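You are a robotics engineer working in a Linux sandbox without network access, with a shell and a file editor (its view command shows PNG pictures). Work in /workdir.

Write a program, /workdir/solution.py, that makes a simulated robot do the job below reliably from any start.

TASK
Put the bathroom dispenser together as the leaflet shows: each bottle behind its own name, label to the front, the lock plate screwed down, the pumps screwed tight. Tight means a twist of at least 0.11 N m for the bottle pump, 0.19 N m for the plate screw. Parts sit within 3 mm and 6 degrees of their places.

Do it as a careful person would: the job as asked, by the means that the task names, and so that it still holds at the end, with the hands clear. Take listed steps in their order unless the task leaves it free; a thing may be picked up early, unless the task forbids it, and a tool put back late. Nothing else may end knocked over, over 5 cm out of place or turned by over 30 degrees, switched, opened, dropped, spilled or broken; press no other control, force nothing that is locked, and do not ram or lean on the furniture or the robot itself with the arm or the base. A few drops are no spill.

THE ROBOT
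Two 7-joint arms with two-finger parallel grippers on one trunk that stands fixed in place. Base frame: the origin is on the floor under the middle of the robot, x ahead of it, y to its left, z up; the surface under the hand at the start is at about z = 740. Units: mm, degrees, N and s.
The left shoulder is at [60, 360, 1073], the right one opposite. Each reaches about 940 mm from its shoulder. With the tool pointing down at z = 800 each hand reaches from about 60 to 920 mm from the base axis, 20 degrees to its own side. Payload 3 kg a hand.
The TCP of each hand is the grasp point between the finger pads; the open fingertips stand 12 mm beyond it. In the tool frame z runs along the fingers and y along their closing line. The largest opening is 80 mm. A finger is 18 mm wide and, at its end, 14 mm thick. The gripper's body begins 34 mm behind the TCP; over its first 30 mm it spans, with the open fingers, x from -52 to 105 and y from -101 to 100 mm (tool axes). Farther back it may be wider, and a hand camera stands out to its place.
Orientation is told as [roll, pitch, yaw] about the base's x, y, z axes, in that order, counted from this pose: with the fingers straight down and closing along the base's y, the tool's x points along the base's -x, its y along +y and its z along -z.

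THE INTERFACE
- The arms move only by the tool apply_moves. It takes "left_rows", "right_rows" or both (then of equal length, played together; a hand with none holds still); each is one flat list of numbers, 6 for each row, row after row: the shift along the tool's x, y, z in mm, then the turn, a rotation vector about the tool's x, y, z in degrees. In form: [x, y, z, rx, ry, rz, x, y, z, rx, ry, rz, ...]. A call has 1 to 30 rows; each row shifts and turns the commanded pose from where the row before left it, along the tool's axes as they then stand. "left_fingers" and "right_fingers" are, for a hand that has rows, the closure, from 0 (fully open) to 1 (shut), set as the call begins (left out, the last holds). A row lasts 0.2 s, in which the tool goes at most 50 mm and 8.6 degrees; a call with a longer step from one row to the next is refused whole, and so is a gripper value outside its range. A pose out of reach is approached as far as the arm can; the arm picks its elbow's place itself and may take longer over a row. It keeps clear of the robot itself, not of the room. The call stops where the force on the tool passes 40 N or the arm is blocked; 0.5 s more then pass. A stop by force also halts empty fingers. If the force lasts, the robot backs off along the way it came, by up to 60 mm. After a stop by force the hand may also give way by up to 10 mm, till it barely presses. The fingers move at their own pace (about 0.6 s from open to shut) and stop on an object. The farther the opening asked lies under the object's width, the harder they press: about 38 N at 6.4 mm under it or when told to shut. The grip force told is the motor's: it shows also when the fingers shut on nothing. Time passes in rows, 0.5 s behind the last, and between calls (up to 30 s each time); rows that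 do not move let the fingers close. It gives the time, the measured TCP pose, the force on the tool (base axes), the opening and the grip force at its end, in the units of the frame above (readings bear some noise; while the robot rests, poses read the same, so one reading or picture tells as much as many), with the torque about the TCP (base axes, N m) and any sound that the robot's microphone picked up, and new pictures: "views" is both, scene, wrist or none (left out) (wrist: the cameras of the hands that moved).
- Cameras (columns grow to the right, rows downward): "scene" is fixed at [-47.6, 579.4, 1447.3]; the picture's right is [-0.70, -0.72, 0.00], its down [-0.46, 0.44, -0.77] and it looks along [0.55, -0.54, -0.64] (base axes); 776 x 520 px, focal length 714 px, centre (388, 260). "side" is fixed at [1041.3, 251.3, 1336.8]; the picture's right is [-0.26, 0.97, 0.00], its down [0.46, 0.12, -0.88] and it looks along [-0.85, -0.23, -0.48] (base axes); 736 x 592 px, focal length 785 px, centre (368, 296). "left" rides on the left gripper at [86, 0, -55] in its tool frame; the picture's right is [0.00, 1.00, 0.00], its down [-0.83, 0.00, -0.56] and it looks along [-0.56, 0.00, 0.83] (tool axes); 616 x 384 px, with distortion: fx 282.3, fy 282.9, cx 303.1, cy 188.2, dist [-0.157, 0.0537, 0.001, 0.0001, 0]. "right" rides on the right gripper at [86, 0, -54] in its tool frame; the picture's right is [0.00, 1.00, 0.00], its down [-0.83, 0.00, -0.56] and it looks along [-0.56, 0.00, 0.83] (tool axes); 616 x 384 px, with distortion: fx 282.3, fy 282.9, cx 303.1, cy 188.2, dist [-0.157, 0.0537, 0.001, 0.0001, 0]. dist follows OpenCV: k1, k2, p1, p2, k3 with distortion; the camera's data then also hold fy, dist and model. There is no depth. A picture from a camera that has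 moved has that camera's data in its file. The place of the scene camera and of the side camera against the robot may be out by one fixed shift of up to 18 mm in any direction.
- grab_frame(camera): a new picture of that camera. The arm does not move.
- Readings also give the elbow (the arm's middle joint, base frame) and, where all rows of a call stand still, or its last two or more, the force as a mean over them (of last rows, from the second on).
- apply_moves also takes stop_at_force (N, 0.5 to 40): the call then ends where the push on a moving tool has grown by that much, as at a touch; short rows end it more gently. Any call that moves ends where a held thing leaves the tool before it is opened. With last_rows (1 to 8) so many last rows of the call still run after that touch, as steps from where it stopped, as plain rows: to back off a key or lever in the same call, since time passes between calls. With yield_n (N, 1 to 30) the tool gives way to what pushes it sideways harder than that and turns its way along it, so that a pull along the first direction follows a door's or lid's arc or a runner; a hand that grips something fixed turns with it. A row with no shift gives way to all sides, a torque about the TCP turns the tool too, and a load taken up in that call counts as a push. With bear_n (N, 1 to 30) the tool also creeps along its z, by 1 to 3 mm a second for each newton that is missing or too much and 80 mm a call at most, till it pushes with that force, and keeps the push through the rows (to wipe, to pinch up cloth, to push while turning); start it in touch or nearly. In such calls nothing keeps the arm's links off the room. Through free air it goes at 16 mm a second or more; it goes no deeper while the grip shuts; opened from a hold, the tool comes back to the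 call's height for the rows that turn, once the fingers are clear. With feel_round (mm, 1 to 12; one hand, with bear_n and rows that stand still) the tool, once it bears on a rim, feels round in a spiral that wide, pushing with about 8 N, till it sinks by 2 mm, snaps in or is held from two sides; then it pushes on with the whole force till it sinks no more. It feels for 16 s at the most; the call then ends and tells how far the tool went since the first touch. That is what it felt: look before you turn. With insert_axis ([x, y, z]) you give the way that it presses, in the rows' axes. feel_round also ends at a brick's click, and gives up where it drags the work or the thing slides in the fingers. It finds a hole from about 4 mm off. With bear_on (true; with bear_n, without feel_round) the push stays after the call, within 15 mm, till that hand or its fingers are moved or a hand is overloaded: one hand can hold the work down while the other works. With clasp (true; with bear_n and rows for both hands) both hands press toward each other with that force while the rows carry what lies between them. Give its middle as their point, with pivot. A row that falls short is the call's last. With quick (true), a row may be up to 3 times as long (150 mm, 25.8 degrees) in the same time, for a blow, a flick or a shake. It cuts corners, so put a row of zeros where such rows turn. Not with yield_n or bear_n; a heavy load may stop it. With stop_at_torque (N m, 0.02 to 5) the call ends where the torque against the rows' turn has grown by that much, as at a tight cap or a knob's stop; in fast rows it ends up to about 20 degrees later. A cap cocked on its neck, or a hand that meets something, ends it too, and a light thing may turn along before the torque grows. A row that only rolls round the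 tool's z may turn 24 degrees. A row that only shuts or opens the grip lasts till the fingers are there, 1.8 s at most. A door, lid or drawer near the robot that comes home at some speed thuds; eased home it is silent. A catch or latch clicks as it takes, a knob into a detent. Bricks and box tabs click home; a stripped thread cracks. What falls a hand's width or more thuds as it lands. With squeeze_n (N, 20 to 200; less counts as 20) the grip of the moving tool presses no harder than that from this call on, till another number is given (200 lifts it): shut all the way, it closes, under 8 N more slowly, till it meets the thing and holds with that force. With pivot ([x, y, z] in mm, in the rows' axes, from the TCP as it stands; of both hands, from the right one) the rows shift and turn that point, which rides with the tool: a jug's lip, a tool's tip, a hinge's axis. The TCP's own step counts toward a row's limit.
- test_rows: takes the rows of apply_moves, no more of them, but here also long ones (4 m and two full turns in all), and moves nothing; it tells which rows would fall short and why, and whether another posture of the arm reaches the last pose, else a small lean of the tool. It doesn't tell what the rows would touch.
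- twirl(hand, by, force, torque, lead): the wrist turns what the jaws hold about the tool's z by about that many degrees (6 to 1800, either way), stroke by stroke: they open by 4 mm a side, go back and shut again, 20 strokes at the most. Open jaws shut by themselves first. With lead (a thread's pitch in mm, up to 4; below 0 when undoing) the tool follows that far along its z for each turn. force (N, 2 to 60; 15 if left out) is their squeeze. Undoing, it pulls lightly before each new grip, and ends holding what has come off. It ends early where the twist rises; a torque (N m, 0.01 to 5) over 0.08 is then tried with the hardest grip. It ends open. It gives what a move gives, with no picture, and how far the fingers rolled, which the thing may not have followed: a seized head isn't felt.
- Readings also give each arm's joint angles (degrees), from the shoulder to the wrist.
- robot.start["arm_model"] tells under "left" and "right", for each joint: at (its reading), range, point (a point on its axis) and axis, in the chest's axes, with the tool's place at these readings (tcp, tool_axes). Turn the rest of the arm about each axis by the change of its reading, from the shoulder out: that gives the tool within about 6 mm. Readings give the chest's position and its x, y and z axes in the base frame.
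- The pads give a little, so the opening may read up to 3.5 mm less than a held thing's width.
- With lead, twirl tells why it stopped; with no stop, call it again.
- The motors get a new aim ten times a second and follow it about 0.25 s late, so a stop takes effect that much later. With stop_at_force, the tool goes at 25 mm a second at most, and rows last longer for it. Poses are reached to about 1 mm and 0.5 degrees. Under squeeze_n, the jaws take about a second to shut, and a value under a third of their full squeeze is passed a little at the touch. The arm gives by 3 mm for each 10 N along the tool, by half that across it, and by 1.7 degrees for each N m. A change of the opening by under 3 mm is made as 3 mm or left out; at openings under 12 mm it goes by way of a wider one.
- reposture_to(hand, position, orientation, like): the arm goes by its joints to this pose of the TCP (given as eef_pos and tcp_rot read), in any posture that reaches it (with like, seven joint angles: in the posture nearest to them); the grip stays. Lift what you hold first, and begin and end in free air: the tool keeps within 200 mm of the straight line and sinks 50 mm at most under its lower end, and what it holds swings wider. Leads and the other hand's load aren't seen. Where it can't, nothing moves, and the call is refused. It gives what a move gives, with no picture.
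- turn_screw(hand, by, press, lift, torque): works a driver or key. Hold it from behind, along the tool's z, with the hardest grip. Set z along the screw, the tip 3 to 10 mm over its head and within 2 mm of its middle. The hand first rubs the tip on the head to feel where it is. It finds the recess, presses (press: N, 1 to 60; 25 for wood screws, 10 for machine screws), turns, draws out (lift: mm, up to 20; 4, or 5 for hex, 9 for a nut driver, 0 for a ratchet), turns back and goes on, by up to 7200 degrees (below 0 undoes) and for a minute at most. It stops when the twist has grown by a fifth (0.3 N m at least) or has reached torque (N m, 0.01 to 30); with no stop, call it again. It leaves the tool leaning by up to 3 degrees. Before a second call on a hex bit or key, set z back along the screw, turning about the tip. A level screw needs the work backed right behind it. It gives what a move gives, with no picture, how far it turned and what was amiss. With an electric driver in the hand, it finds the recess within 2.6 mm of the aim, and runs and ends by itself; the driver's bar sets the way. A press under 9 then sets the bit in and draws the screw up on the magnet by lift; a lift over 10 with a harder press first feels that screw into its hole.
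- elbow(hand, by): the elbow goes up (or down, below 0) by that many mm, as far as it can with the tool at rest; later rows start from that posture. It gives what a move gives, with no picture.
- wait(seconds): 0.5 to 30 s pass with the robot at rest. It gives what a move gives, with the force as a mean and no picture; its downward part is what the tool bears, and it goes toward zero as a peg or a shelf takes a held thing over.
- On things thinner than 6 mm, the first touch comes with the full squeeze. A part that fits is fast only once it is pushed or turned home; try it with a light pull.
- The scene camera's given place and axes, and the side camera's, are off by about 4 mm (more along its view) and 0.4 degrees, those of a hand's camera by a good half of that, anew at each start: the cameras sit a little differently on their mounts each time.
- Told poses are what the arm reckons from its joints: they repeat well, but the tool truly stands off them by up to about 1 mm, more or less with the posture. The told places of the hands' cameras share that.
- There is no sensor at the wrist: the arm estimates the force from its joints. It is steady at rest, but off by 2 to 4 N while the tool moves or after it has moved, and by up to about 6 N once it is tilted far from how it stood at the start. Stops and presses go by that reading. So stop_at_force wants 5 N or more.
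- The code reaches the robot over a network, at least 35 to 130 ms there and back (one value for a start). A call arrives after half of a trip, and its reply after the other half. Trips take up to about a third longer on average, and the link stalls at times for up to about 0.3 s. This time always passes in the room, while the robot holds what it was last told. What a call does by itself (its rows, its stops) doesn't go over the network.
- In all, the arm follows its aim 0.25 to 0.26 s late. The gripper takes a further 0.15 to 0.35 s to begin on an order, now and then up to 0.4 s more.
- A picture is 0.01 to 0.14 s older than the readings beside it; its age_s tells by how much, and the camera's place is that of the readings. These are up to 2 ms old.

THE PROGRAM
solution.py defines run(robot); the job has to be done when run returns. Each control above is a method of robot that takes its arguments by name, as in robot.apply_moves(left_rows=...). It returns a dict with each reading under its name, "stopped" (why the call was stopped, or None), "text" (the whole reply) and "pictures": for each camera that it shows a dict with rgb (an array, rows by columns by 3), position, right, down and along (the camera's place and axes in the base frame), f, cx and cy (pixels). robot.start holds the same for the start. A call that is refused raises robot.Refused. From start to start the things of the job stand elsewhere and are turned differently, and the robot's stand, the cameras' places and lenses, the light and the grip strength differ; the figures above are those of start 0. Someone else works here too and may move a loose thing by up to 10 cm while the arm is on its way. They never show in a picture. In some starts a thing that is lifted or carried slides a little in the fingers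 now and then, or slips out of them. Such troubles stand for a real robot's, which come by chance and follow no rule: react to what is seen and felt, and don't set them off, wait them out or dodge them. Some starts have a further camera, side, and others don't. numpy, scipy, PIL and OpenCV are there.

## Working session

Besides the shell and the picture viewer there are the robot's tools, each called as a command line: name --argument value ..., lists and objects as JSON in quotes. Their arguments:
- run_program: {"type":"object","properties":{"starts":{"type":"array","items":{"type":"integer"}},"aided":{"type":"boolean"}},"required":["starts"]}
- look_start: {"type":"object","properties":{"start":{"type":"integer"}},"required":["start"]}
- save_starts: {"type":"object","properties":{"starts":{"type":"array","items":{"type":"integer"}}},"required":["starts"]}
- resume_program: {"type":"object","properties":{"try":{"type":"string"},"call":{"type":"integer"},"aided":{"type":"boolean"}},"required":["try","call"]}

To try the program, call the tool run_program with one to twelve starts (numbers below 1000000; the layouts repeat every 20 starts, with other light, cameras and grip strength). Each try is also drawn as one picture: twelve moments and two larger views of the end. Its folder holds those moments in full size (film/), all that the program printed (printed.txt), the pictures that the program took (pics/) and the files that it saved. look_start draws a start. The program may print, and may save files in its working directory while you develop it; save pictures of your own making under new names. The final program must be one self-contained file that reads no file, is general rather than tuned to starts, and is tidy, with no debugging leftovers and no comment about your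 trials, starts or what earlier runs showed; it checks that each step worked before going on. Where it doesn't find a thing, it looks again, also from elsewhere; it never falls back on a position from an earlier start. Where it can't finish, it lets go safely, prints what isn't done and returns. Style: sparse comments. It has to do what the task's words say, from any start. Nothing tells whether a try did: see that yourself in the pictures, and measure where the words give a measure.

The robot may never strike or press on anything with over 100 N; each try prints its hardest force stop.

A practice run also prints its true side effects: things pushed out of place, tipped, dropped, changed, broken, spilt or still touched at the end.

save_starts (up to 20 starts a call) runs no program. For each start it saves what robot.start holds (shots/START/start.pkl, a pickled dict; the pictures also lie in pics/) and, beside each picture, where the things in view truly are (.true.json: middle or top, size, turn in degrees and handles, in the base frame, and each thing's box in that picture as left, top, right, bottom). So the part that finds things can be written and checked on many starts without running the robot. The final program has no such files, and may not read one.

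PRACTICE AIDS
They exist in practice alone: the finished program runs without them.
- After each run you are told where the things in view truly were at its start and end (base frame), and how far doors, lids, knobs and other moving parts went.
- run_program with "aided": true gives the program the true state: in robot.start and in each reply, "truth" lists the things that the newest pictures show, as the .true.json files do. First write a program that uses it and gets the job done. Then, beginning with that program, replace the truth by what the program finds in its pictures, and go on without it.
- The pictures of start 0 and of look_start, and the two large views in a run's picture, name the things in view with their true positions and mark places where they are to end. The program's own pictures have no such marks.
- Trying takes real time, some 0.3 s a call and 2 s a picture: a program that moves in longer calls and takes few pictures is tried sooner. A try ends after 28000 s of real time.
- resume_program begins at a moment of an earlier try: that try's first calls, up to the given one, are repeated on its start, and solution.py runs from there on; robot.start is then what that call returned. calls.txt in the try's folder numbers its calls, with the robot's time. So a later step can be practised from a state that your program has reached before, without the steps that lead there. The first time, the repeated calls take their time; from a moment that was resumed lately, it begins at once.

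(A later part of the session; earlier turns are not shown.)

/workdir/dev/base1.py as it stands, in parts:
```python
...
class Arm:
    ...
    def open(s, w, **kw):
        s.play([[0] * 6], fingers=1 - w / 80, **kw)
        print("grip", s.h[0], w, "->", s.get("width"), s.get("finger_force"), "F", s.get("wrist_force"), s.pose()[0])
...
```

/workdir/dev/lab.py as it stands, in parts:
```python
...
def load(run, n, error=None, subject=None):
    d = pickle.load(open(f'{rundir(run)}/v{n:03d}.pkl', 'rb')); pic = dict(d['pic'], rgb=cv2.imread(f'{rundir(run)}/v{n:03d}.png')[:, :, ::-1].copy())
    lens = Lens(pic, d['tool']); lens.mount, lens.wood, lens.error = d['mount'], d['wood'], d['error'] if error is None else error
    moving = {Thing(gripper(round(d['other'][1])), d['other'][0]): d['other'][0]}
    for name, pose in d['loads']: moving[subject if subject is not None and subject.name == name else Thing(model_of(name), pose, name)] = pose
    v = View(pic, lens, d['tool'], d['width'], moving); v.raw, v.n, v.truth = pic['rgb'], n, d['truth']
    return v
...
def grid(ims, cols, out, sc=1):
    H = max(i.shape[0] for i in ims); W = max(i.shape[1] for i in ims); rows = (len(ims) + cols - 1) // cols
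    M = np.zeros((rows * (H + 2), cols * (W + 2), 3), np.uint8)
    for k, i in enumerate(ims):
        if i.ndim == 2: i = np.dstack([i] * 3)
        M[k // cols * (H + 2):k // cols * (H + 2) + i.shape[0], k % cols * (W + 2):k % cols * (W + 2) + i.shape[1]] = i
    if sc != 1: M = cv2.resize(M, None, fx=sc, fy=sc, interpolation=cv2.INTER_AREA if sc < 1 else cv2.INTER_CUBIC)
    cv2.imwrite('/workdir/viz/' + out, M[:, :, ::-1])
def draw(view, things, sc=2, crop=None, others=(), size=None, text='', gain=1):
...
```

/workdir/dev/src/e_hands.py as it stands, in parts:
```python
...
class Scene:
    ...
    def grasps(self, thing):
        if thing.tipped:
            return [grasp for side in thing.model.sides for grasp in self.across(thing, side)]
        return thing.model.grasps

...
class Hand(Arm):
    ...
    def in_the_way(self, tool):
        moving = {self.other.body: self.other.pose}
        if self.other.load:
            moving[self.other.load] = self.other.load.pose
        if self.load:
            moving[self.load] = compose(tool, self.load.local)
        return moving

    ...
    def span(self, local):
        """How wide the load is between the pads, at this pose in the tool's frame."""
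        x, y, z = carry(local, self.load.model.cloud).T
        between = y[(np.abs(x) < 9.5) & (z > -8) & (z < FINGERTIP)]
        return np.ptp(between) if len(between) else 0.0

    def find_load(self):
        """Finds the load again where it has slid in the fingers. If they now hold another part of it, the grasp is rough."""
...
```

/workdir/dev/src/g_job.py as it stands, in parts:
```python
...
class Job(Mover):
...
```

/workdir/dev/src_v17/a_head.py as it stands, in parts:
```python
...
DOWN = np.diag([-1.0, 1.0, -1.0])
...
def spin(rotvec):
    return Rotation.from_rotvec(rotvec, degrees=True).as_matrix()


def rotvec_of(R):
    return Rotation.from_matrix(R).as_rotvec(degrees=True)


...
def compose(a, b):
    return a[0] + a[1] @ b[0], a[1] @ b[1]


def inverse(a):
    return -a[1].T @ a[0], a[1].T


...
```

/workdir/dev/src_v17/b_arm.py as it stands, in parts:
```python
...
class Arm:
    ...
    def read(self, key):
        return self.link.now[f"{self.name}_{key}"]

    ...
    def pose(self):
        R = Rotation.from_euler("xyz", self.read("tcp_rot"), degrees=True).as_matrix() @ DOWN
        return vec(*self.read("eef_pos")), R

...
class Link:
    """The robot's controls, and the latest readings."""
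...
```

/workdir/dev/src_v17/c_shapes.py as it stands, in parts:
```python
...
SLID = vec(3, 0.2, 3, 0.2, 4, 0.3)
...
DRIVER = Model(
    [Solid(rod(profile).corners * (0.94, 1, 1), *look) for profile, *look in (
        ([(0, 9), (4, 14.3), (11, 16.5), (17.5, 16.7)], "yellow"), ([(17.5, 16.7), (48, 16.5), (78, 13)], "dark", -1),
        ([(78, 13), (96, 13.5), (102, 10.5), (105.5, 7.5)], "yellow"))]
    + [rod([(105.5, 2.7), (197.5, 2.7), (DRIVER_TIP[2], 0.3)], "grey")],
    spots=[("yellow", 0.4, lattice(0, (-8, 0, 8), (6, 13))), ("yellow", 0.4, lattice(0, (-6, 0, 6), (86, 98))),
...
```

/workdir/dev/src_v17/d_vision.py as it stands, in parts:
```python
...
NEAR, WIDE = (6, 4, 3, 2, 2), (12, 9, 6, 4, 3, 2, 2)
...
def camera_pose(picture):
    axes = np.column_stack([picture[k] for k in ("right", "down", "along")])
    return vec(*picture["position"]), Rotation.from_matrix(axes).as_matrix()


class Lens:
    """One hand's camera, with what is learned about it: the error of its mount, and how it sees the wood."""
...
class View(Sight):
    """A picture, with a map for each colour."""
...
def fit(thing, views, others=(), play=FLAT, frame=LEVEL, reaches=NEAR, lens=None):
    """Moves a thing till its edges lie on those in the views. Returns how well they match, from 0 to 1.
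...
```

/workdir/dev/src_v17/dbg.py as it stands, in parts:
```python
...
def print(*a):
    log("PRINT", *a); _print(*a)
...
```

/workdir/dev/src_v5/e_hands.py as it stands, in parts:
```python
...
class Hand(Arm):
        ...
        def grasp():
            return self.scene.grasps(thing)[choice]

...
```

```bash
cd /workdir/dev; grep -n "^DRIVER\b\|^DRIVER =" -B2 -A22 src/c_shapes.py; grep -n "crosswise" -B1 -A3 src/c_shapes.py; grep -n "IN_OTHER_HAND\|^SLID\|^FLAT\|^ASKEW\|^NEAR\|^WIDE\|SURE_MATCH =\|GOOD_MATCH," src/c_shapes.py src/d_vision.py | head; sed -n 95,160p src/b_arm.py
```

```text
348-# The driver's origin is the end of its handle, which is a little flatter along x.
349-DRIVER_TIP = vec(0, 0, 204)
350:DRIVER = Model(
351-    [Solid(rod(profile).corners * (0.94, 1, 1), *look) for profile, *look in (
352-        ([(0, 9), (4, 14.3), (11, 16.5), (17.5, 16.7)], "yellow"), ([(17.5, 16.7), (48, 16.5), (78, 13)], "dark", -1),
353-        ([(78, 13), (96, 13.5), (102, 10.5), (105.5, 7.5)], "yellow"))]
354-    + [rod([(105.5, 2.7), (197.5, 2.7), (DRIVER_TIP[2], 0.3)], "grey")],
355-    spots=[("yellow", 0.4, lattice(0, (-8, 0, 8), (6, 13))), ("yellow", 0.4, lattice(0, (-6, 0, 6), (86, 98))),
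356-           ("dark", 0.4, lattice(0, (-8, 8), (32, 50, 68))), ("grey", 0.3, lattice(0, 0, np.arange(115, 200, 12))),
357-           ("dark", -0.3, lattice(0, (-24, 24), (32, 50, 68)))],
358-    stances=[Stance(spin(Y * 92.8), 16.8, range(0, 360, 3))],
359-    grasps=[Grasp((Z * 26, spin(Z * roll)), 56, 31.8) for roll in (90, 270)],
360-    sides=[Side(92, 50, 27, (0, 20, -20), 1)], squeeze=60, spacing=4.0)
114-    @property
115:    def crosswise(self):
116-        return self.held and self.carrier.grasp.rough
117-
118-    def rides_on(self, other):
--
145-        """Whether it has to be stood up before it can be used."""
146:        return self.crosswise if self.held else bool(self.R[2, 2] < 0.9)
147-
148-    @property
149-    def tipped(self):
src/c_shapes.py:50:FLAT = vec(20, 20, 0, 0, 0, 20)
src/c_shapes.py:52:ASKEW = vec(20, 20, 8, 8, 8, 20)
src/c_shapes.py:54:SLID = vec(3, 0.2, 3, 0.2, 4, 0.3)
src/c_shapes.py:55:IN_OTHER_HAND = vec(4, 3, 4, 0.5, 4, 0.5)
src/d_vision.py:9:GOOD_MATCH, SURE_MATCH = 0.45, 0.72
src/d_vision.py:11:NEAR, WIDE = (6, 4, 3, 2, 2), (12, 9, 6, 4, 3, 2, 2)
            change = self.wrist_angle(p1, R1) - self.wrist_angle(p0, R0, wrist)
            change = self.side * change + wrap(self.bearing(p1, R1) - self.bearing(p0, R0))
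            twist = change + wrap(twist - change)
        n = max(1, int(np.ceil(max(norm(p1 - p0) / step, norm([twist, *(s1 - s0)]) / turn))))
        while True:
            poses = [(p0 + f * (p1 - p0), spin(s0 + f * (s1 - s0)) @ pointing(t0 + f * twist)) for f in np.arange(n + 1) / n]
            if max(norm(rotvec_of(a[1].T @ b[1])) for a, b in zip(poses, poses[1:])) <= turn + 0.01:
                return poses, wrist + self.side * twist
            n += 1

    def way(self, goals, step, turn):
        """The paths from one pose to the next, joined. Each corner occurs twice."""
        way, wrist = [], self.wrist_angle(*goals[0], self.read("joint angles")[6])
        for start, goal in zip(goals, goals[1:]):
            poses, wrist = self.path(start, goal, wrist, step, turn)
            way += poses
        return way

    def rows(self, goals, step=45.0, turn=8.4):
        way = self.way([self.aim, *goals], step, turn)
        return [np.round([*(a[1].T @ (b[0] - a[0])), *rotvec_of(a[1].T @ b[1])], 5) for a, b in zip(way, way[1:])]

    def play(self, rows, opening=None, **options):
        """Runs rows and keeps track of the commanded pose. Returns why they were stopped, or None."""
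        if opening is not None:
            options[f"{self.name}_fingers"] = float(np.clip(1 - opening / 80, 0, 1))
        pivot = vec(*options.get("pivot", (0, 0, 0)))
        if "pivot" in options:
            options["pivot"] = pivot.tolist()
        for i in range(0, len(rows), 30):
            batch = rows[i:i + 30]
            reply = self.link.call("apply_moves", **{f"{self.name}_rows": [float(v) for r in batch for v in r]}, **options)
            p, R = self.aim
            for row in batch:
                turned = R @ spin(row[3:])
                p, R = p + R @ (vec(*row[:3]) + pivot) - turned @ pivot, turned
            self.aim = p, R
            short = "out of reach" in reply["text"]
            self.strained |= short
            if reply["stopped"] or short or "bear_n" in options:
                self.aim, self.aim_known = self.pose, False
            if reply["stopped"] or short:
                return reply["stopped"] or "out of reach"
        return None

    def go(self, *goals, step=45.0, turn=8.4, rest=0, **options):
        """Moves through free air."""
        why = self.play(self.rows(goals, step, turn) + [STILL] * rest, **options)
        if why:
            raise Trouble(f"the {self.name} arm was stopped: {why}")
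        (p, R), (true_p, true_R) = self.aim, self.pose
        share = 0.3 if self.aim_known else 1.0
        self.aim = p + share * (true_p - p), R @ spin(share * rotvec_of(R.T @ true_R))
        self.aim_known = True

    def shift(self, by, **options):
        self.go((self.aim[0] + by, self.aim[1]), **options)

    def settle(self, pose, local=(0, 0, 0), tolerance=0.45):
        """Repeats the move to a pose till this point of the tool is where it should be."""
        for _ in range(4):
            self.go(pose, step=10.0)
            error = carry(pose, local) - carry(self.pose, local)
            if norm(error[:2]) < tolerance and abs(error[2]) < 2 * tolerance:
                break
```

```bash
cd /workdir/runs/077_start154; python3 - <<'EOF'
from PIL import Image, ImageDraw
names=['719_right','725_right','731_right','747_right','756_right','759_left','768_right','771_left','780_right','783_left','792_right','794_right']
W,H=616,384
im=Image.new('RGB',(W*3,H*4))
for i,n in enumerate(names):
    p=Image.open(f'pics/{n}.png').convert('RGB'); ImageDraw.Draw(p).text((4,4),n,fill=(255,255,0)); im.paste(p,((i%3)*W,(i//3)*H))
im.save('/tmp/m154.png')
EOF
```

```text
(no output)
```

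View /tmp/m154.png

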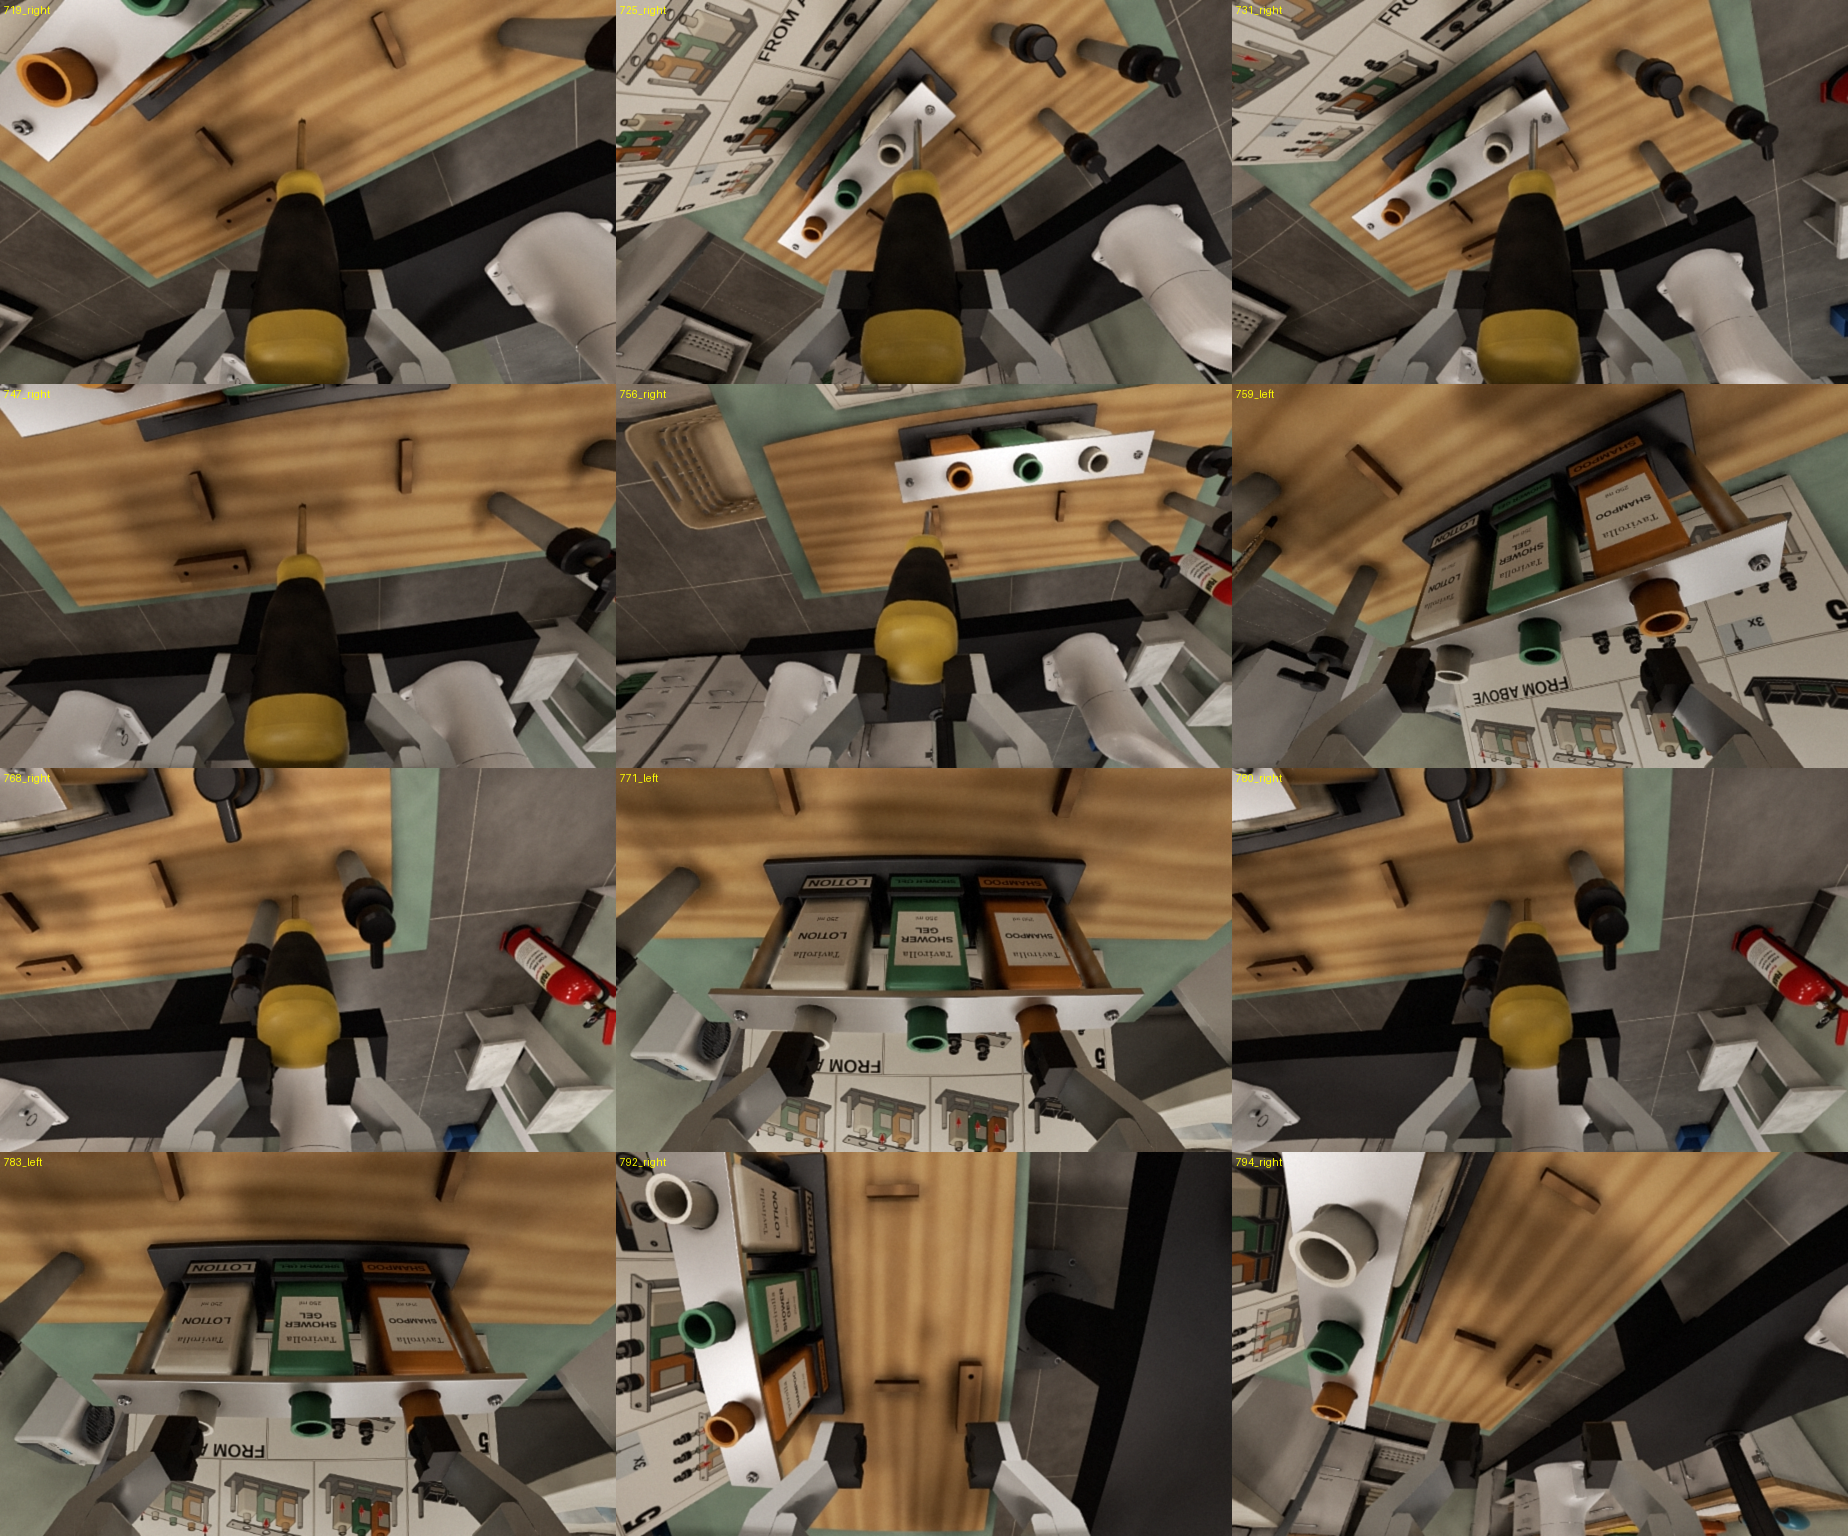

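```bash
cd /workdir/dev; sed -n 1,235p src/d_vision.py; sed -n 20,40p lab.py; sed -n 44,62p src/c_shapes.py; grep -n "in_hand" src/c_shapes.py
```

```text
# ---------------------------------------------------------------- vision

# log(green / red) and log(blue / green), counted from the board's wood
HUES = {"wood": (0, 0), "shadow": (-0.08, -0.15), "plain": (0.21, 0.37), "table": (0.41, 0.28),
        "green": (0.66, 0.15), "orange": (-0.17, -0.42), "yellow": (0.15, -0.24)}
PAD_THICKNESS = 9.4
GOOD_MATCH, SURE_MATCH = 0.45, 0.72
PRINTED = 0.09
NEAR, WIDE = (6, 4, 3, 2, 2), (12, 9, 6, 4, 3, 2, 2)


def ramp(value, low, high):
    return np.clip((value - low) / (high - low), 0, 1)


def sample(image, pixels):
    shape = pixels.shape[:-1]
    flat = np.float32(pixels).reshape(-1, 2)
    pad = np.vstack([flat, np.zeros((256 - len(flat) % 256, 2), np.float32)]).reshape(-1, 256, 2)
    values = cv2.remap(image, pad, None, cv2.INTER_LINEAR, borderMode=cv2.BORDER_REPLICATE)
    return values.reshape(-1, *image.shape[2:])[:len(flat)].reshape(shape + image.shape[2:])


def camera_pose(picture):
    axes = np.column_stack([picture[k] for k in ("right", "down", "along")])
    return vec(*picture["position"]), Rotation.from_matrix(axes).as_matrix()


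class Lens:
    """One hand's camera, with what is learned about it: the error of its mount, and how it sees the wood."""

    def __init__(self, picture, tool):
        self.mount = compose(inverse(tool), camera_pose(picture))
        self.focal, self.centre = vec(picture["f"], picture.get("fy", picture["f"])), vec(picture["cx"], picture["cy"])
        self.distortion = picture.get("dist", [0] * 5)
        self.size = vec(*picture["rgb"].shape[1::-1])
        self.error = np.zeros(6)
        self.wood = None

    def project(self, local):
        depth = np.maximum(local[..., 2], 0.4 * np.linalg.norm(local, axis=-1))
        x, y = local[..., 0] / depth, local[..., 1] / depth
        k1, k2, p1, p2, k3 = self.distortion
        r2 = x * x + y * y
        gain = 1 + r2 * (k1 + r2 * (k2 + r2 * k3))
        x, y = x * gain + 2 * p1 * x * y + p2 * (r2 + 2 * x * x), y * gain + p1 * (r2 + 2 * y * y) + 2 * p2 * x * y
        return np.stack([x, y], -1) * self.focal + self.centre


class Sight:
    """What a hand's camera takes in with the tool at a pose. `moving` maps things in the way to their poses."""

    def __init__(self, lens, tool, opening, moving):
        self.lens, self.opening = lens, opening
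        self.hand = Thing(gripper(round(opening), False), tool)
        self.moving = {thing: Thing(thing.model, pose) for thing, pose in moving.items()}

    @property
    def eye(self):
        return compose(compose(self.hand.pose, self.lens.mount), (self.lens.error[:3], spin(self.lens.error[3:])))

    def project(self, points):
        origin, axes = self.eye
        return self.lens.project((points - origin) @ axes)

    def framed(self, pixels, margin=3):
        return np.all((pixels > margin) & (pixels < self.lens.size - margin), axis=-1)

    def blinds(self, others, subject=None):
        moving = [copy for thing, copy in self.moving.items() if thing is not subject]
        return [self.hand, *moving, *(thing for thing in others if thing is not subject)]

    def sees(self, points, others=(), subject=None, grow=1.0):
        seen, origin = self.framed(self.project(points)), self.eye[0]
        for thing in self.blinds(others, subject):
            if seen.any():
                seen[seen] = ~thing.hides(origin, points[seen], grow)
        return seen


class View(Sight):
    """A picture, with a map for each colour."""

    def __init__(self, picture, lens, tool, opening, moving):
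        super().__init__(lens, (tool[0], camera_pose(picture)[1] @ lens.mount[1].T), opening, moving)
        smooth = cv2.GaussianBlur(np.float32(picture["rgb"]), (0, 0), 0.8) + 3
        red, green, blue = smooth.transpose(2, 0, 1)
        warm = (green > 0.6 * red) & (green < 0.88 * red) & (blue > 0.45 * green) & (blue < 0.78 * green) & (red > 50)
        if lens.wood is None or warm.mean() > 0.2:
            lens.wood = np.median(smooth[warm], axis=0) if warm.any() else vec(150, 115, 74)
        self.rgb = np.float32(smooth / lens.wood[1])
        logs = np.log(smooth / lens.wood)
        self.shade = np.float32(logs[..., 1])
        a, b = logs[..., 1] - logs[..., 0], logs[..., 2] - logs[..., 1]
        cost = np.stack([2 * (a - u) ** 2 + (b - v) ** 2 for u, v in HUES.values()]) / 0.04
        odds = np.exp(cost.min(0) - cost)
        black, hues = ramp(-self.shade, 1.1, 1.5), dict(zip(HUES, odds / odds.sum(0)))
        maps = {name: share * (1 - black) for name, share in hues.items()}
        maps["steel"] = ramp(a + b, 0.06, 0.36) * (1 - hues["green"])
        maps["wood"] += maps.pop("shadow")
        maps["dark"] = np.maximum(maps["plain"] * ramp(-self.shade, 0.0, 0.5), black)
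        maps["light"] = maps["plain"] * ramp(self.shade, -0.3, 0.15)
        maps["grey"] = maps["plain"] + black
        self.maps = {name: np.float32(share) for name, share in maps.items()}

    def open_area(self, others, colour, level):
        """Where the picture can show a colour at a height: not behind known things, nor in front of like ones."""
        area = np.ones(self.shade.shape, np.uint8)
        for thing in self.blinds(others):
            for solid in thing.model.solids:
                corners = carry(thing.pose, solid.corners)
                if not alike(solid.colour, colour):
                    if corners[:, 2].max() < level:
                        continue
                    corners[:, 2] = np.maximum(corners[:, 2], level)
                pixels = self.project(np.vstack([corners, (corners + corners[::-1]) / 2]))
                if solid is not PALM and self.framed(pixels, -150).any():
                    cv2.fillConvexPoly(area, cv2.convexHull(np.int32(pixels)), 0)
        return np.float32(cv2.erode(area, np.ones((3, 3), np.uint8)))


def alike(colour, other):
    pair = {colour, other}
    greys = pair <= {"light", "grey", "dark", "steel"} and pair != {"light", "dark"}
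    return colour is None or colour == other != "wood" or greys


def share_of(colour, points, views, others=(), subject=None):
    """The colour's share at those of the points that the views show."""
    shares = [sample(view.maps[colour], view.project(points))[view.sees(points, others, subject)] for view in views]
    return np.concatenate(shares)


def lettering(view, points):
    """How much dark print a grid of points shows."""
    patch = sample(view.shade, view.project(points))
    return float(np.percentile(cv2.morphologyEx(patch, cv2.MORPH_BLACKHAT, np.ones((9, 9))), 92))


def search(model, stances, views, centre, half, others, fineness=50):
    """Slides the model's spots over the level plane through `centre`. Returns three (score, pose) for each stance."""
    colours, weights, points = zip(*[(colour, weight / len(points), point)
                                     for colour, weight, points in model.spots for point in points])
    radius = np.linalg.norm(points, axis=1).max()
    cell = float(np.clip(radius / fineness, 1.5, 5))
    pad = int(radius / cell) + 2
    nx, ny = (2 * int(h / cell) + 1 for h in half)
    grid = lattice(np.arange(nx + 2 * pad) - nx // 2 - pad, np.arange(ny + 2 * pad) - ny // 2 - pad, 0) * cell
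    grid = grid.reshape(nx + 2 * pad, -1, 3) + centre

    @lru_cache(None)
    def layer(colour, z):
        total, count = 0.03, 0.1
        for view in views:
            pixels = view.project(grid + Z * z)
            seen = sample(view.open_area(others, colour, centre[2] + z), pixels) * view.framed(pixels)
            total, count = total + seen * sample(view.maps[colour], pixels), count + seen
        return np.float32(total / count)

    found = []
    for tilt, height, yaws in stances:
        tilted = np.array(points) @ tilt.T
        layers = [np.float32(weight) * layer(colour, 3 * round((height + z) / 3))
                  for colour, weight, z in zip(colours, weights, tilted[:, 2])]
        scores = np.zeros((len(yaws), nx, ny), np.float32)
        for score, yaw in zip(scores, yaws):
            for values, (i, j) in zip(layers, np.int32(np.rint(pad + tilted @ spin(Z * yaw)[:2].T / cell)).tolist()):
                score += values[i:i + nx, j:j + ny]
        top = scores.max(0)
        found.append([])
        for _ in range(3):
            i, j = np.unravel_index(top.argmax(), top.shape)
            R = spin(Z * yaws[scores[:, i, j].argmax()]) @ tilt
            found[-1].append((top[i, j], (grid[i + pad, j + pad] + Z * height, R)))
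            cv2.circle(top, (int(j), int(i)), 4, -9, -1)
    return found


def outline(thing, view, others=()):
    """Visible points of a thing's edges in its own frame, their outward directions in the picture, their tones."""
    pose = thing.pose
    to_camera = compose(inverse(view.eye), pose)
    eye = inverse(to_camera)[0]
    loops = [(rim, tone, None) for rim, tone in (*thing.model.rims, *thing.model.details * (norm(eye) < 150))]
    for solid in thing.model.solids:
        local = carry(to_camera, solid.corners)
        if solid.outlined and local[:, 2].min() > 5:
            hull = cv2.convexHull(np.float32(1000 * local[:, :2] / local[:, 2:]), returnPoints=False)[:, 0]
            against_room = thing.crosswise and solid.tone != STEEL
            loops.append((solid.corners[hull], 0 if against_room else solid.tone, solid))
    found = [(np.zeros((0, 3)), np.zeros((0, 2)), np.zeros(0))]
    for loop, tone, owner in loops:
        loop = np.vstack([loop, loop[:1]])
        pixels = view.lens.project(carry(to_camera, loop))
        run = np.concatenate([[0], np.cumsum(np.linalg.norm(np.diff(pixels, axis=0), axis=1))])
        n = int(np.clip(run[-1] / 3, 16, 150))
        marks = (np.arange(n) + 0.5) / n * run[-1]
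        points, before, after = (np.column_stack([np.interp((marks + d) % run[-1], run, loop[:, k]) for k in range(3)])
                                 for d in (0, -1, 1))
        along = unit(view.lens.project(carry(to_camera, after)) - view.lens.project(carry(to_camera, before)) + 1e-9)
        turning = np.sign(np.sum(pixels[:-1, 0] * pixels[1:, 1] - pixels[1:, 0] * pixels[:-1, 1]))
        keep = np.ones(n, bool)
        for solid in thing.model.solids:
            if solid is not owner:
                same = owner is not None and solid.colour == owner.colour
                keep &= ~solid.crossed(eye, points, far=9 if same else 1, grow=0.6 if same else -0.3)
        found.append((points[keep], turning * along[keep, ::-1] * (1, -1), np.full(keep.sum(), tone)))
    points, outward, tones = (np.concatenate(column) for column in zip(*found))
    seen = view.sees(carry(pose, points), others, thing)
    return points[seen], outward[seen], tones[seen]


def seams(view):
    """The outline of the lines where the black pads meet the fingers."""
    y = view.opening / 2 + PAD_THICKNESS
    points = np.vstack([lattice(np.linspace(-7, 6, 16), (-y, y), -5), lattice(9, (-y, y), np.linspace(-3, 8, 16))])
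    ahead = points + np.repeat([X, -Z], 32, axis=0)
    along = unit(view.project(carry(view.hand.pose, ahead)) - view.project(carry(view.hand.pose, points)))
    across = along[:, ::-1] * (1, -1)
    return points, across * np.sign(across[:, :1] * points[:, 1:2]), -np.ones(len(points))


def nearest_edges(view, pixels, outward, tones, reach):
    """For each outline point: how far off the likeliest edge lies, and how strong it is."""
    steps = np.arange(-reach - 1, reach + 1.01, 0.5)
    profiles = [sample(image, pixels[:, None] + steps[:, None] * outward[:, None]) for image in (view.rgb, view.maps["steel"])]
    drop, steel = (profile[:, :-2] - profile[:, 2:] for profile in profiles)
    contrast = np.linalg.norm(drop, axis=-1)
    kinds = {1: 1.3 * drop[..., 2], -1: -0.8 * (drop[..., 0] + drop[..., 1]), STEEL: steel + contrast / 4,
             SHINY: np.maximum(1.3 * drop[..., 2], 0.4 * steel + contrast / 4)}
    strength = np.select([tones[:, None] == tone for tone in kinds], list(kinds.values()), contrast)
    left, middle, right = strength[:, :-2], strength[:, 1:-1], strength[:, 2:]
    peaks = np.where((middle >= left) & (middle >= right), np.maximum(middle, 0), 0)
    lens = Lens(pic, d['tool']); lens.mount, lens.wood, lens.error = d['mount'], d['wood'], d['error'] if error is None else error
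    moving = {Thing(gripper(round(d['other'][1])), d['other'][0]): d['other'][0]}
    for name, pose in d['loads']: moving[subject if subject is not None and subject.name == name else Thing(model_of(name), pose, name)] = pose
    v = View(pic, lens, d['tool'], d['width'], moving); v.raw, v.n, v.truth = pic['rgb'], n, d['truth']
    return v
def replay(run, f, when='after'):
    t = Thing(model_of(f['name']), f[when], f['name'])
    return t, [load(run, n, f['error'], t if f['held'] else None) for n in f['views']], [Thing(model_of(n), p, n) for n, p in f['others']]
def grid(ims, cols, out, sc=1):
    H = max(i.shape[0] for i in ims); W = max(i.shape[1] for i in ims); rows = (len(ims) + cols - 1) // cols
    M = np.zeros((rows * (H + 2), cols * (W + 2), 3), np.uint8)
    for k, i in enumerate(ims):
        if i.ndim == 2: i = np.dstack([i] * 3)
        M[k // cols * (H + 2):k // cols * (H + 2) + i.shape[0], k % cols * (W + 2):k % cols * (W + 2) + i.shape[1]] = i
    if sc != 1: M = cv2.resize(M, None, fx=sc, fy=sc, interpolation=cv2.INTER_AREA if sc < 1 else cv2.INTER_CUBIC)
    cv2.imwrite('/workdir/viz/' + out, M[:, :, ::-1])
def draw(view, things, sc=2, crop=None, others=(), size=None, text='', gain=1):
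    im = cv2.resize(np.uint8(np.clip(view.raw * float(gain), 0, 255)), None, fx=sc, fy=sc, interpolation=cv2.INTER_CUBIC)
    for t in things:
        P, n, tone = outline(t, view, [o for o in (*things, *others) if o is not t])
        for u, k in zip(view.project(carry(t.pose, P)), tone):
# The tool's pose in the thing's frame, the opening on the way there, the width then held. A rough grasp only serves to
# shift a thing. Where the shutting fingers drag the thing into line, `start` is the tool's pose before that.
Grasp = namedtuple("Grasp", "pose opening width cost rough start", defaults=[0.0, False, None])
# Grasps across a fallen thing, at a station on its axis and drawn back from it. A lean above zero is toward its top.
Side = namedtuple("Side", "station opening width leans back", defaults=[(0,), 0.0])
# How far a thing may be off its expected pose: three shifts, three turns.
FLAT = vec(20, 20, 0, 0, 0, 20)
ROUND = vec(20, 20, 0, 0, 0, 0)
ASKEW = vec(20, 20, 8, 8, 8, 20)
FIRM = vec(0.7, 0.2, 0.3, 0.1, 0.3, 0.3)
SLID = vec(3, 0.2, 3, 0.2, 4, 0.3)
IN_OTHER_HAND = vec(4, 3, 4, 0.5, 4, 0.5)


class Model:
    """Solids, rims (closed lines with the tone inside them) and spots (colour, weight, points).

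    `details` are rims that only show from nearby. `doubles` are poses, in its own frame, in which it looks much the same.
    `makeshifts` are grasps that only serve to move it to a better place.
66:                 standing=FLAT, in_hand=(SLID,), rolls=(0,), doubles=(), details=(), makeshifts=()):
69:        self.standing, self.in_hand, self.rolls, self.doubles = standing, in_hand, rolls, doubles
285:    in_hand=(FIRM, SLID), rolls=(0, 25, -25, 55, -55, 90), doubles=LENGTHWISE)
331:    squeeze=30, spacing=4.0, standing=ROUND, in_hand=(FIRM, SLID), rolls=(0, 115, 230))
346:    sides=[Side(3.5, 20, 9, back=7)], squeeze=30, spacing=2.0, standing=ROUND, in_hand=())
```

```bash
cd /workdir/dev; sed -n 235,300p src/d_vision.py; cat > t_drv.py <<'EOF'
import sys; sys.argv=sys.argv[:1]
__name__='x'
exec(open('/workdir/dev/lab.py').read())
import json
from PIL import Image
def pic(run,name):
    j=json.load(open(f'/workdir/runs/{run}/pics/{name}.json')); j['rgb']=np.array(Image.open(f'/workdir/runs/{run}/pics/{name}.png').convert('RGB')); return j
class L:
    def __init__(s): s.now=pickle.load(open('/workdir/shots/14/start.pkl','rb'))
    robot=None
def hand_for(run,name,width,side='right'):
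    class R: start=pickle.load(open('/workdir/shots/14/start.pkl','rb'))
    job=Job(Link(R)); h=getattr(job,side); p=pic(run,name)
    tool=compose(camera_pose(p),inverse(h.lens.mount))
    job.scene.floor=750
    now=h.link.now=dict(h.link.now); now[side+'_eef_pos']=tool[0].tolist(); now[side+'_tcp_rot']=Rotation.from_matrix(tool[1]@DOWN).as_euler('xyz',degrees=True).tolist(); now[side+'_width']=width
    mount=h.lens.mount; h.lens=Lens(p,tool)
    def view():
        v=View(p,h.lens,h.pose,h.width,h.in_the_way(h.pose)); v.raw=p['rgb']; return v
    h.view=view
    return job,h
if not os.environ.get('LIB'):
  ims=[]
  for name in ('756_right','768_right'):
    for width in (17,19,21,23):
        job,h=hand_for('077_start154',name,width); d=job.driver; g=DRIVER.grasps[0]
        d.carrier,d.local,d.found=h,inverse(g.pose),True; h.load,h.grasp=d,g._replace(width=30.5)
        t0=time.time(); h.find_load()
        print(name,width,d.local[0],rotvec_of(inverse(g.pose)[1].T@d.local[1]),h.grasp.rough,round(d.match,2),d.support,'%.1fs'%(time.time()-t0))
        ims.append(draw(h.view(),[d],1))
  grid(ims,4,'drv.png')
EOF
python t_drv.py
```

```text
    peaks = np.where((middle >= left) & (middle >= right), np.maximum(middle, 0), 0)
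    k = (np.sqrt(peaks) * np.exp(-0.5 * (steps[2:-2] / reach) ** 2)).argmax(1)
    rows = np.arange(len(k))
    left, middle, right = left[rows, k], middle[rows, k], right[rows, k]
    between = np.clip((right - left) / (2 * (2 * middle - left - right) + 1e-6), -0.5, 0.5)
    return steps[2:-2][k] + 0.5 * between, peaks[rows, k]


def fit(thing, views, others=(), play=FLAT, frame=LEVEL, reaches=NEAR, lens=None):
    """Moves a thing till its edges lie on those in the views. Returns how well they match, from 0 to 1.

    `play` is how far it may shift and turn along the frame's axes. With `lens`, that one's mount is corrected too.
    """
    p, R = thing.pose
    spread = np.concatenate([play, [2, 2, 4, 0.3, 0.3, 0.3] if lens else []])
    free = np.flatnonzero(spread)
    x = np.concatenate([np.zeros(6), lens.error if lens else []])

    def misses(x):
        thing.pose = p + frame @ x[:3], spin(frame @ x[3:6]) @ R
        if lens:
            lens.error = x[6:].copy()
        return np.concatenate([((view.project(carry(owner.pose, points)) - edges) * outward).sum(1)
                               for owner, view, points, outward, edges in pairs])

    for reach in reaches:
        seen = [(thing, view, *outline(thing, view, others)) for view in views]
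        count = sum(len(entry[2]) for entry in seen)
        if lens:
            seen += [(view.hand, view, *seams(view)) for view in views]
        pairs, weights = [], []
        for owner, view, points, outward, tones in seen:
            world = carry(owner.pose, points)
            near = 170 / np.linalg.norm(world - view.eye[0], axis=1, keepdims=True)
            pixels, zoom = view.project(world), np.clip(near, 1, 3 if owner is thing else 1)
            offset, strength = nearest_edges(view, pixels, outward * zoom, tones, reach)
            pairs.append((owner, view, points, outward / zoom, pixels + offset[:, None] * outward * zoom))
            weights.append(ramp(strength, 0.02, 0.10))
        weights, miss = np.concatenate(weights), misses(x)
        J = np.column_stack([(misses(x + 0.01 * np.eye(len(x))[k]) - miss) / 0.01 for k in free])
        step, stiffness = np.zeros(len(free)), spread[free] ** -2.0
        for _ in range(6):
            w = weights / (1 + ((miss + J @ step) / (0.3 * reach)) ** 2)
            step = -np.linalg.solve(J.T * w @ J + np.diag(stiffness), J.T * w @ miss + stiffness * x[free])
        x[free] += step
        good = weights * (np.abs(misses(x)) < 1.2)
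    colours = [share for colour, weight, points in thing.model.spots
               if weight > 0 and (colour != "wood" or thing.model is BOARD)
               for share in share_of(colour, carry(thing.pose, points), views, others, thing)]
    thing.support = good[:count].sum()
    thing.match = thing.support / max(count, 10) * ramp((sum(colours) + 0.3) / (len(colours) + 1), 0.08, 0.3)
    return thing.match


class Patch:
    """A part of a picture at two pixels to the mm, as a map of what stands out from its ground."""

    def __init__(self, view, centre, half, others):
        self.view, self.scale = view, 2 * norm(centre - view.eye[0]) / view.lens.focal[0]
        self.corner = view.project(centre) - half / self.scale
        rows, columns = np.indices((2 * half + 1,) * 2)
        pixels = self.corner + np.stack([columns, rows], -1) / self.scale
        logs = np.log(sample(view.rgb, pixels))
        plates = [other for other in others if other.model is PLATE and other.contains([centre - Z * 7], -6)]
        if plates:
            top = np.zeros(rows.shape, np.uint8)
756_right 17 [25.07 -0.11 13.16] [113.18   0.04   0.03] True 0.19 45.874023 4.5s
756_right 19 [24.81 -0.13 13.43] [111.81   0.08   0.07] True 0.18 44.226997 4.4s
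756_right 21 [24.52 -0.17 13.63] [111.57   0.09   0.08] True 0.19 47.26731 3.9s
756_right 23 [23.77 -0.18 14.17] [111.92   0.12   0.11] True 0.18 45.657917 4.4s
768_right 17 [ 0.16  0.   10.  ] [0. 0. 0.] False 0.21 74.202576 4.5s
768_right 19 [ 38.52   0.12 -22.12] [65.24 -0.04 -0.06] True 0.22 77.313934 4.6s
768_right 21 [ 0.16  0.   10.  ] [0. 0. 0.] False 0.22 77.849075 4.3s
768_right 23 [ 0.16  0.   10.  ] [0. 0. 0.] False 0.22 78.27619 4.2s
```

```bash
cd /workdir/dev; cat > t_drv2.py <<'EOF'
import os; os.environ['LIB']='1'
exec(open('/workdir/dev/t_drv.py').read())
ims=[]
for name in ('756_right','768_right'):
    job,h=hand_for('077_start154',name,19.3); d=job.driver; g=DRIVER.grasps[0]
    d.carrier,d.local,d.found=h,inverse(g.pose),True; h.load,h.grasp=d,g._replace(width=30.5)
    p,R=d.local; v=h.view()
    print([(s,round(h.span((p+s*Z,R)),1)) for s in range(0,48,3)])
    res=[]
    for s in range(24,46,3):
        for tilt in (0,-8,8):
            d.local=spin(Y*tilt)@(p+s*Z),spin(Y*tilt)@R
            m=fit(d,[v],[],SLID,h.pose[1],NEAR); res.append((m,d.support,s,tilt,d.local))
    res.sort(key=lambda r:-r[0])
    for m,su,s,tilt,l in res[:5]: print(name,round(m,2),round(su),s,tilt,l[0],rotvec_of(l[1]@R.T))
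    d.local=res[0][4]; ims.append(draw(v,[d],2))
grid(ims,2,'drv.png')
EOF
python t_drv2.py
```

```text
[(0, np.float64(30.9)), (3, np.float64(31.4)), (6, np.float64(31.4)), (9, np.float64(31.4)), (12, np.float64(31.4)), (15, np.float64(31.4)), (18, np.float64(31.4)), (21, np.float64(31.0)), (24, np.float64(31.0)), (27, np.float64(30.4)), (30, np.float64(28.5)), (33, np.float64(26.9)), (36, np.float64(20.8)), (39, 0.0), (42, 0.0), (45, 0.0)]
756_right 0.46 111 27 0 [ 8.48  0.12 -8.  ] [-0.26 -3.82  0.01]
756_right 0.44 107 24 0 [ 8.89  0.11 -8.46] [-0.26 -4.02 -0.02]
756_right 0.42 72 36 -8 [ 3.22 -0.28  6.59] [ 0.15 -6.73  0.02]
756_right 0.41 71 45 -8 [ 2.78 -0.17  6.73] [ 0.02 -5.54 -0.01]
756_right 0.4 73 33 0 [3.72 0.12 4.97] [-0.15 -1.81 -0.01]
[(0, np.float64(30.9)), (3, np.float64(31.4)), (6, np.float64(31.4)), (9, np.float64(31.4)), (12, np.float64(31.4)), (15, np.float64(31.4)), (18, np.float64(31.4)), (21, np.float64(31.0)), (24, np.float64(31.0)), (27, np.float64(30.4)), (30, np.float64(28.5)), (33, np.float64(26.9)), (36, np.float64(20.8)), (39, 0.0), (42, 0.0), (45, 0.0)]
768_right 0.27 56 45 -8 [-6.07 -0.33 17.53] [ 0.5  -5.73  0.08]
768_right 0.27 56 30 8 [ 4.16 -0.15  3.98] [ 0.06  4.51 -0.02]
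768_right 0.26 55 42 -8 [-5.29 -0.34 16.55] [ 0.49 -5.93  0.08]
768_right 0.26 54 33 8 [ 3.91 -0.17  4.18] [ 0.06  4.61 -0.02]
768_right 0.25 42 33 -8 [ 1.27 -0.18  9.49] [  0.09 -11.64   0.02]
```

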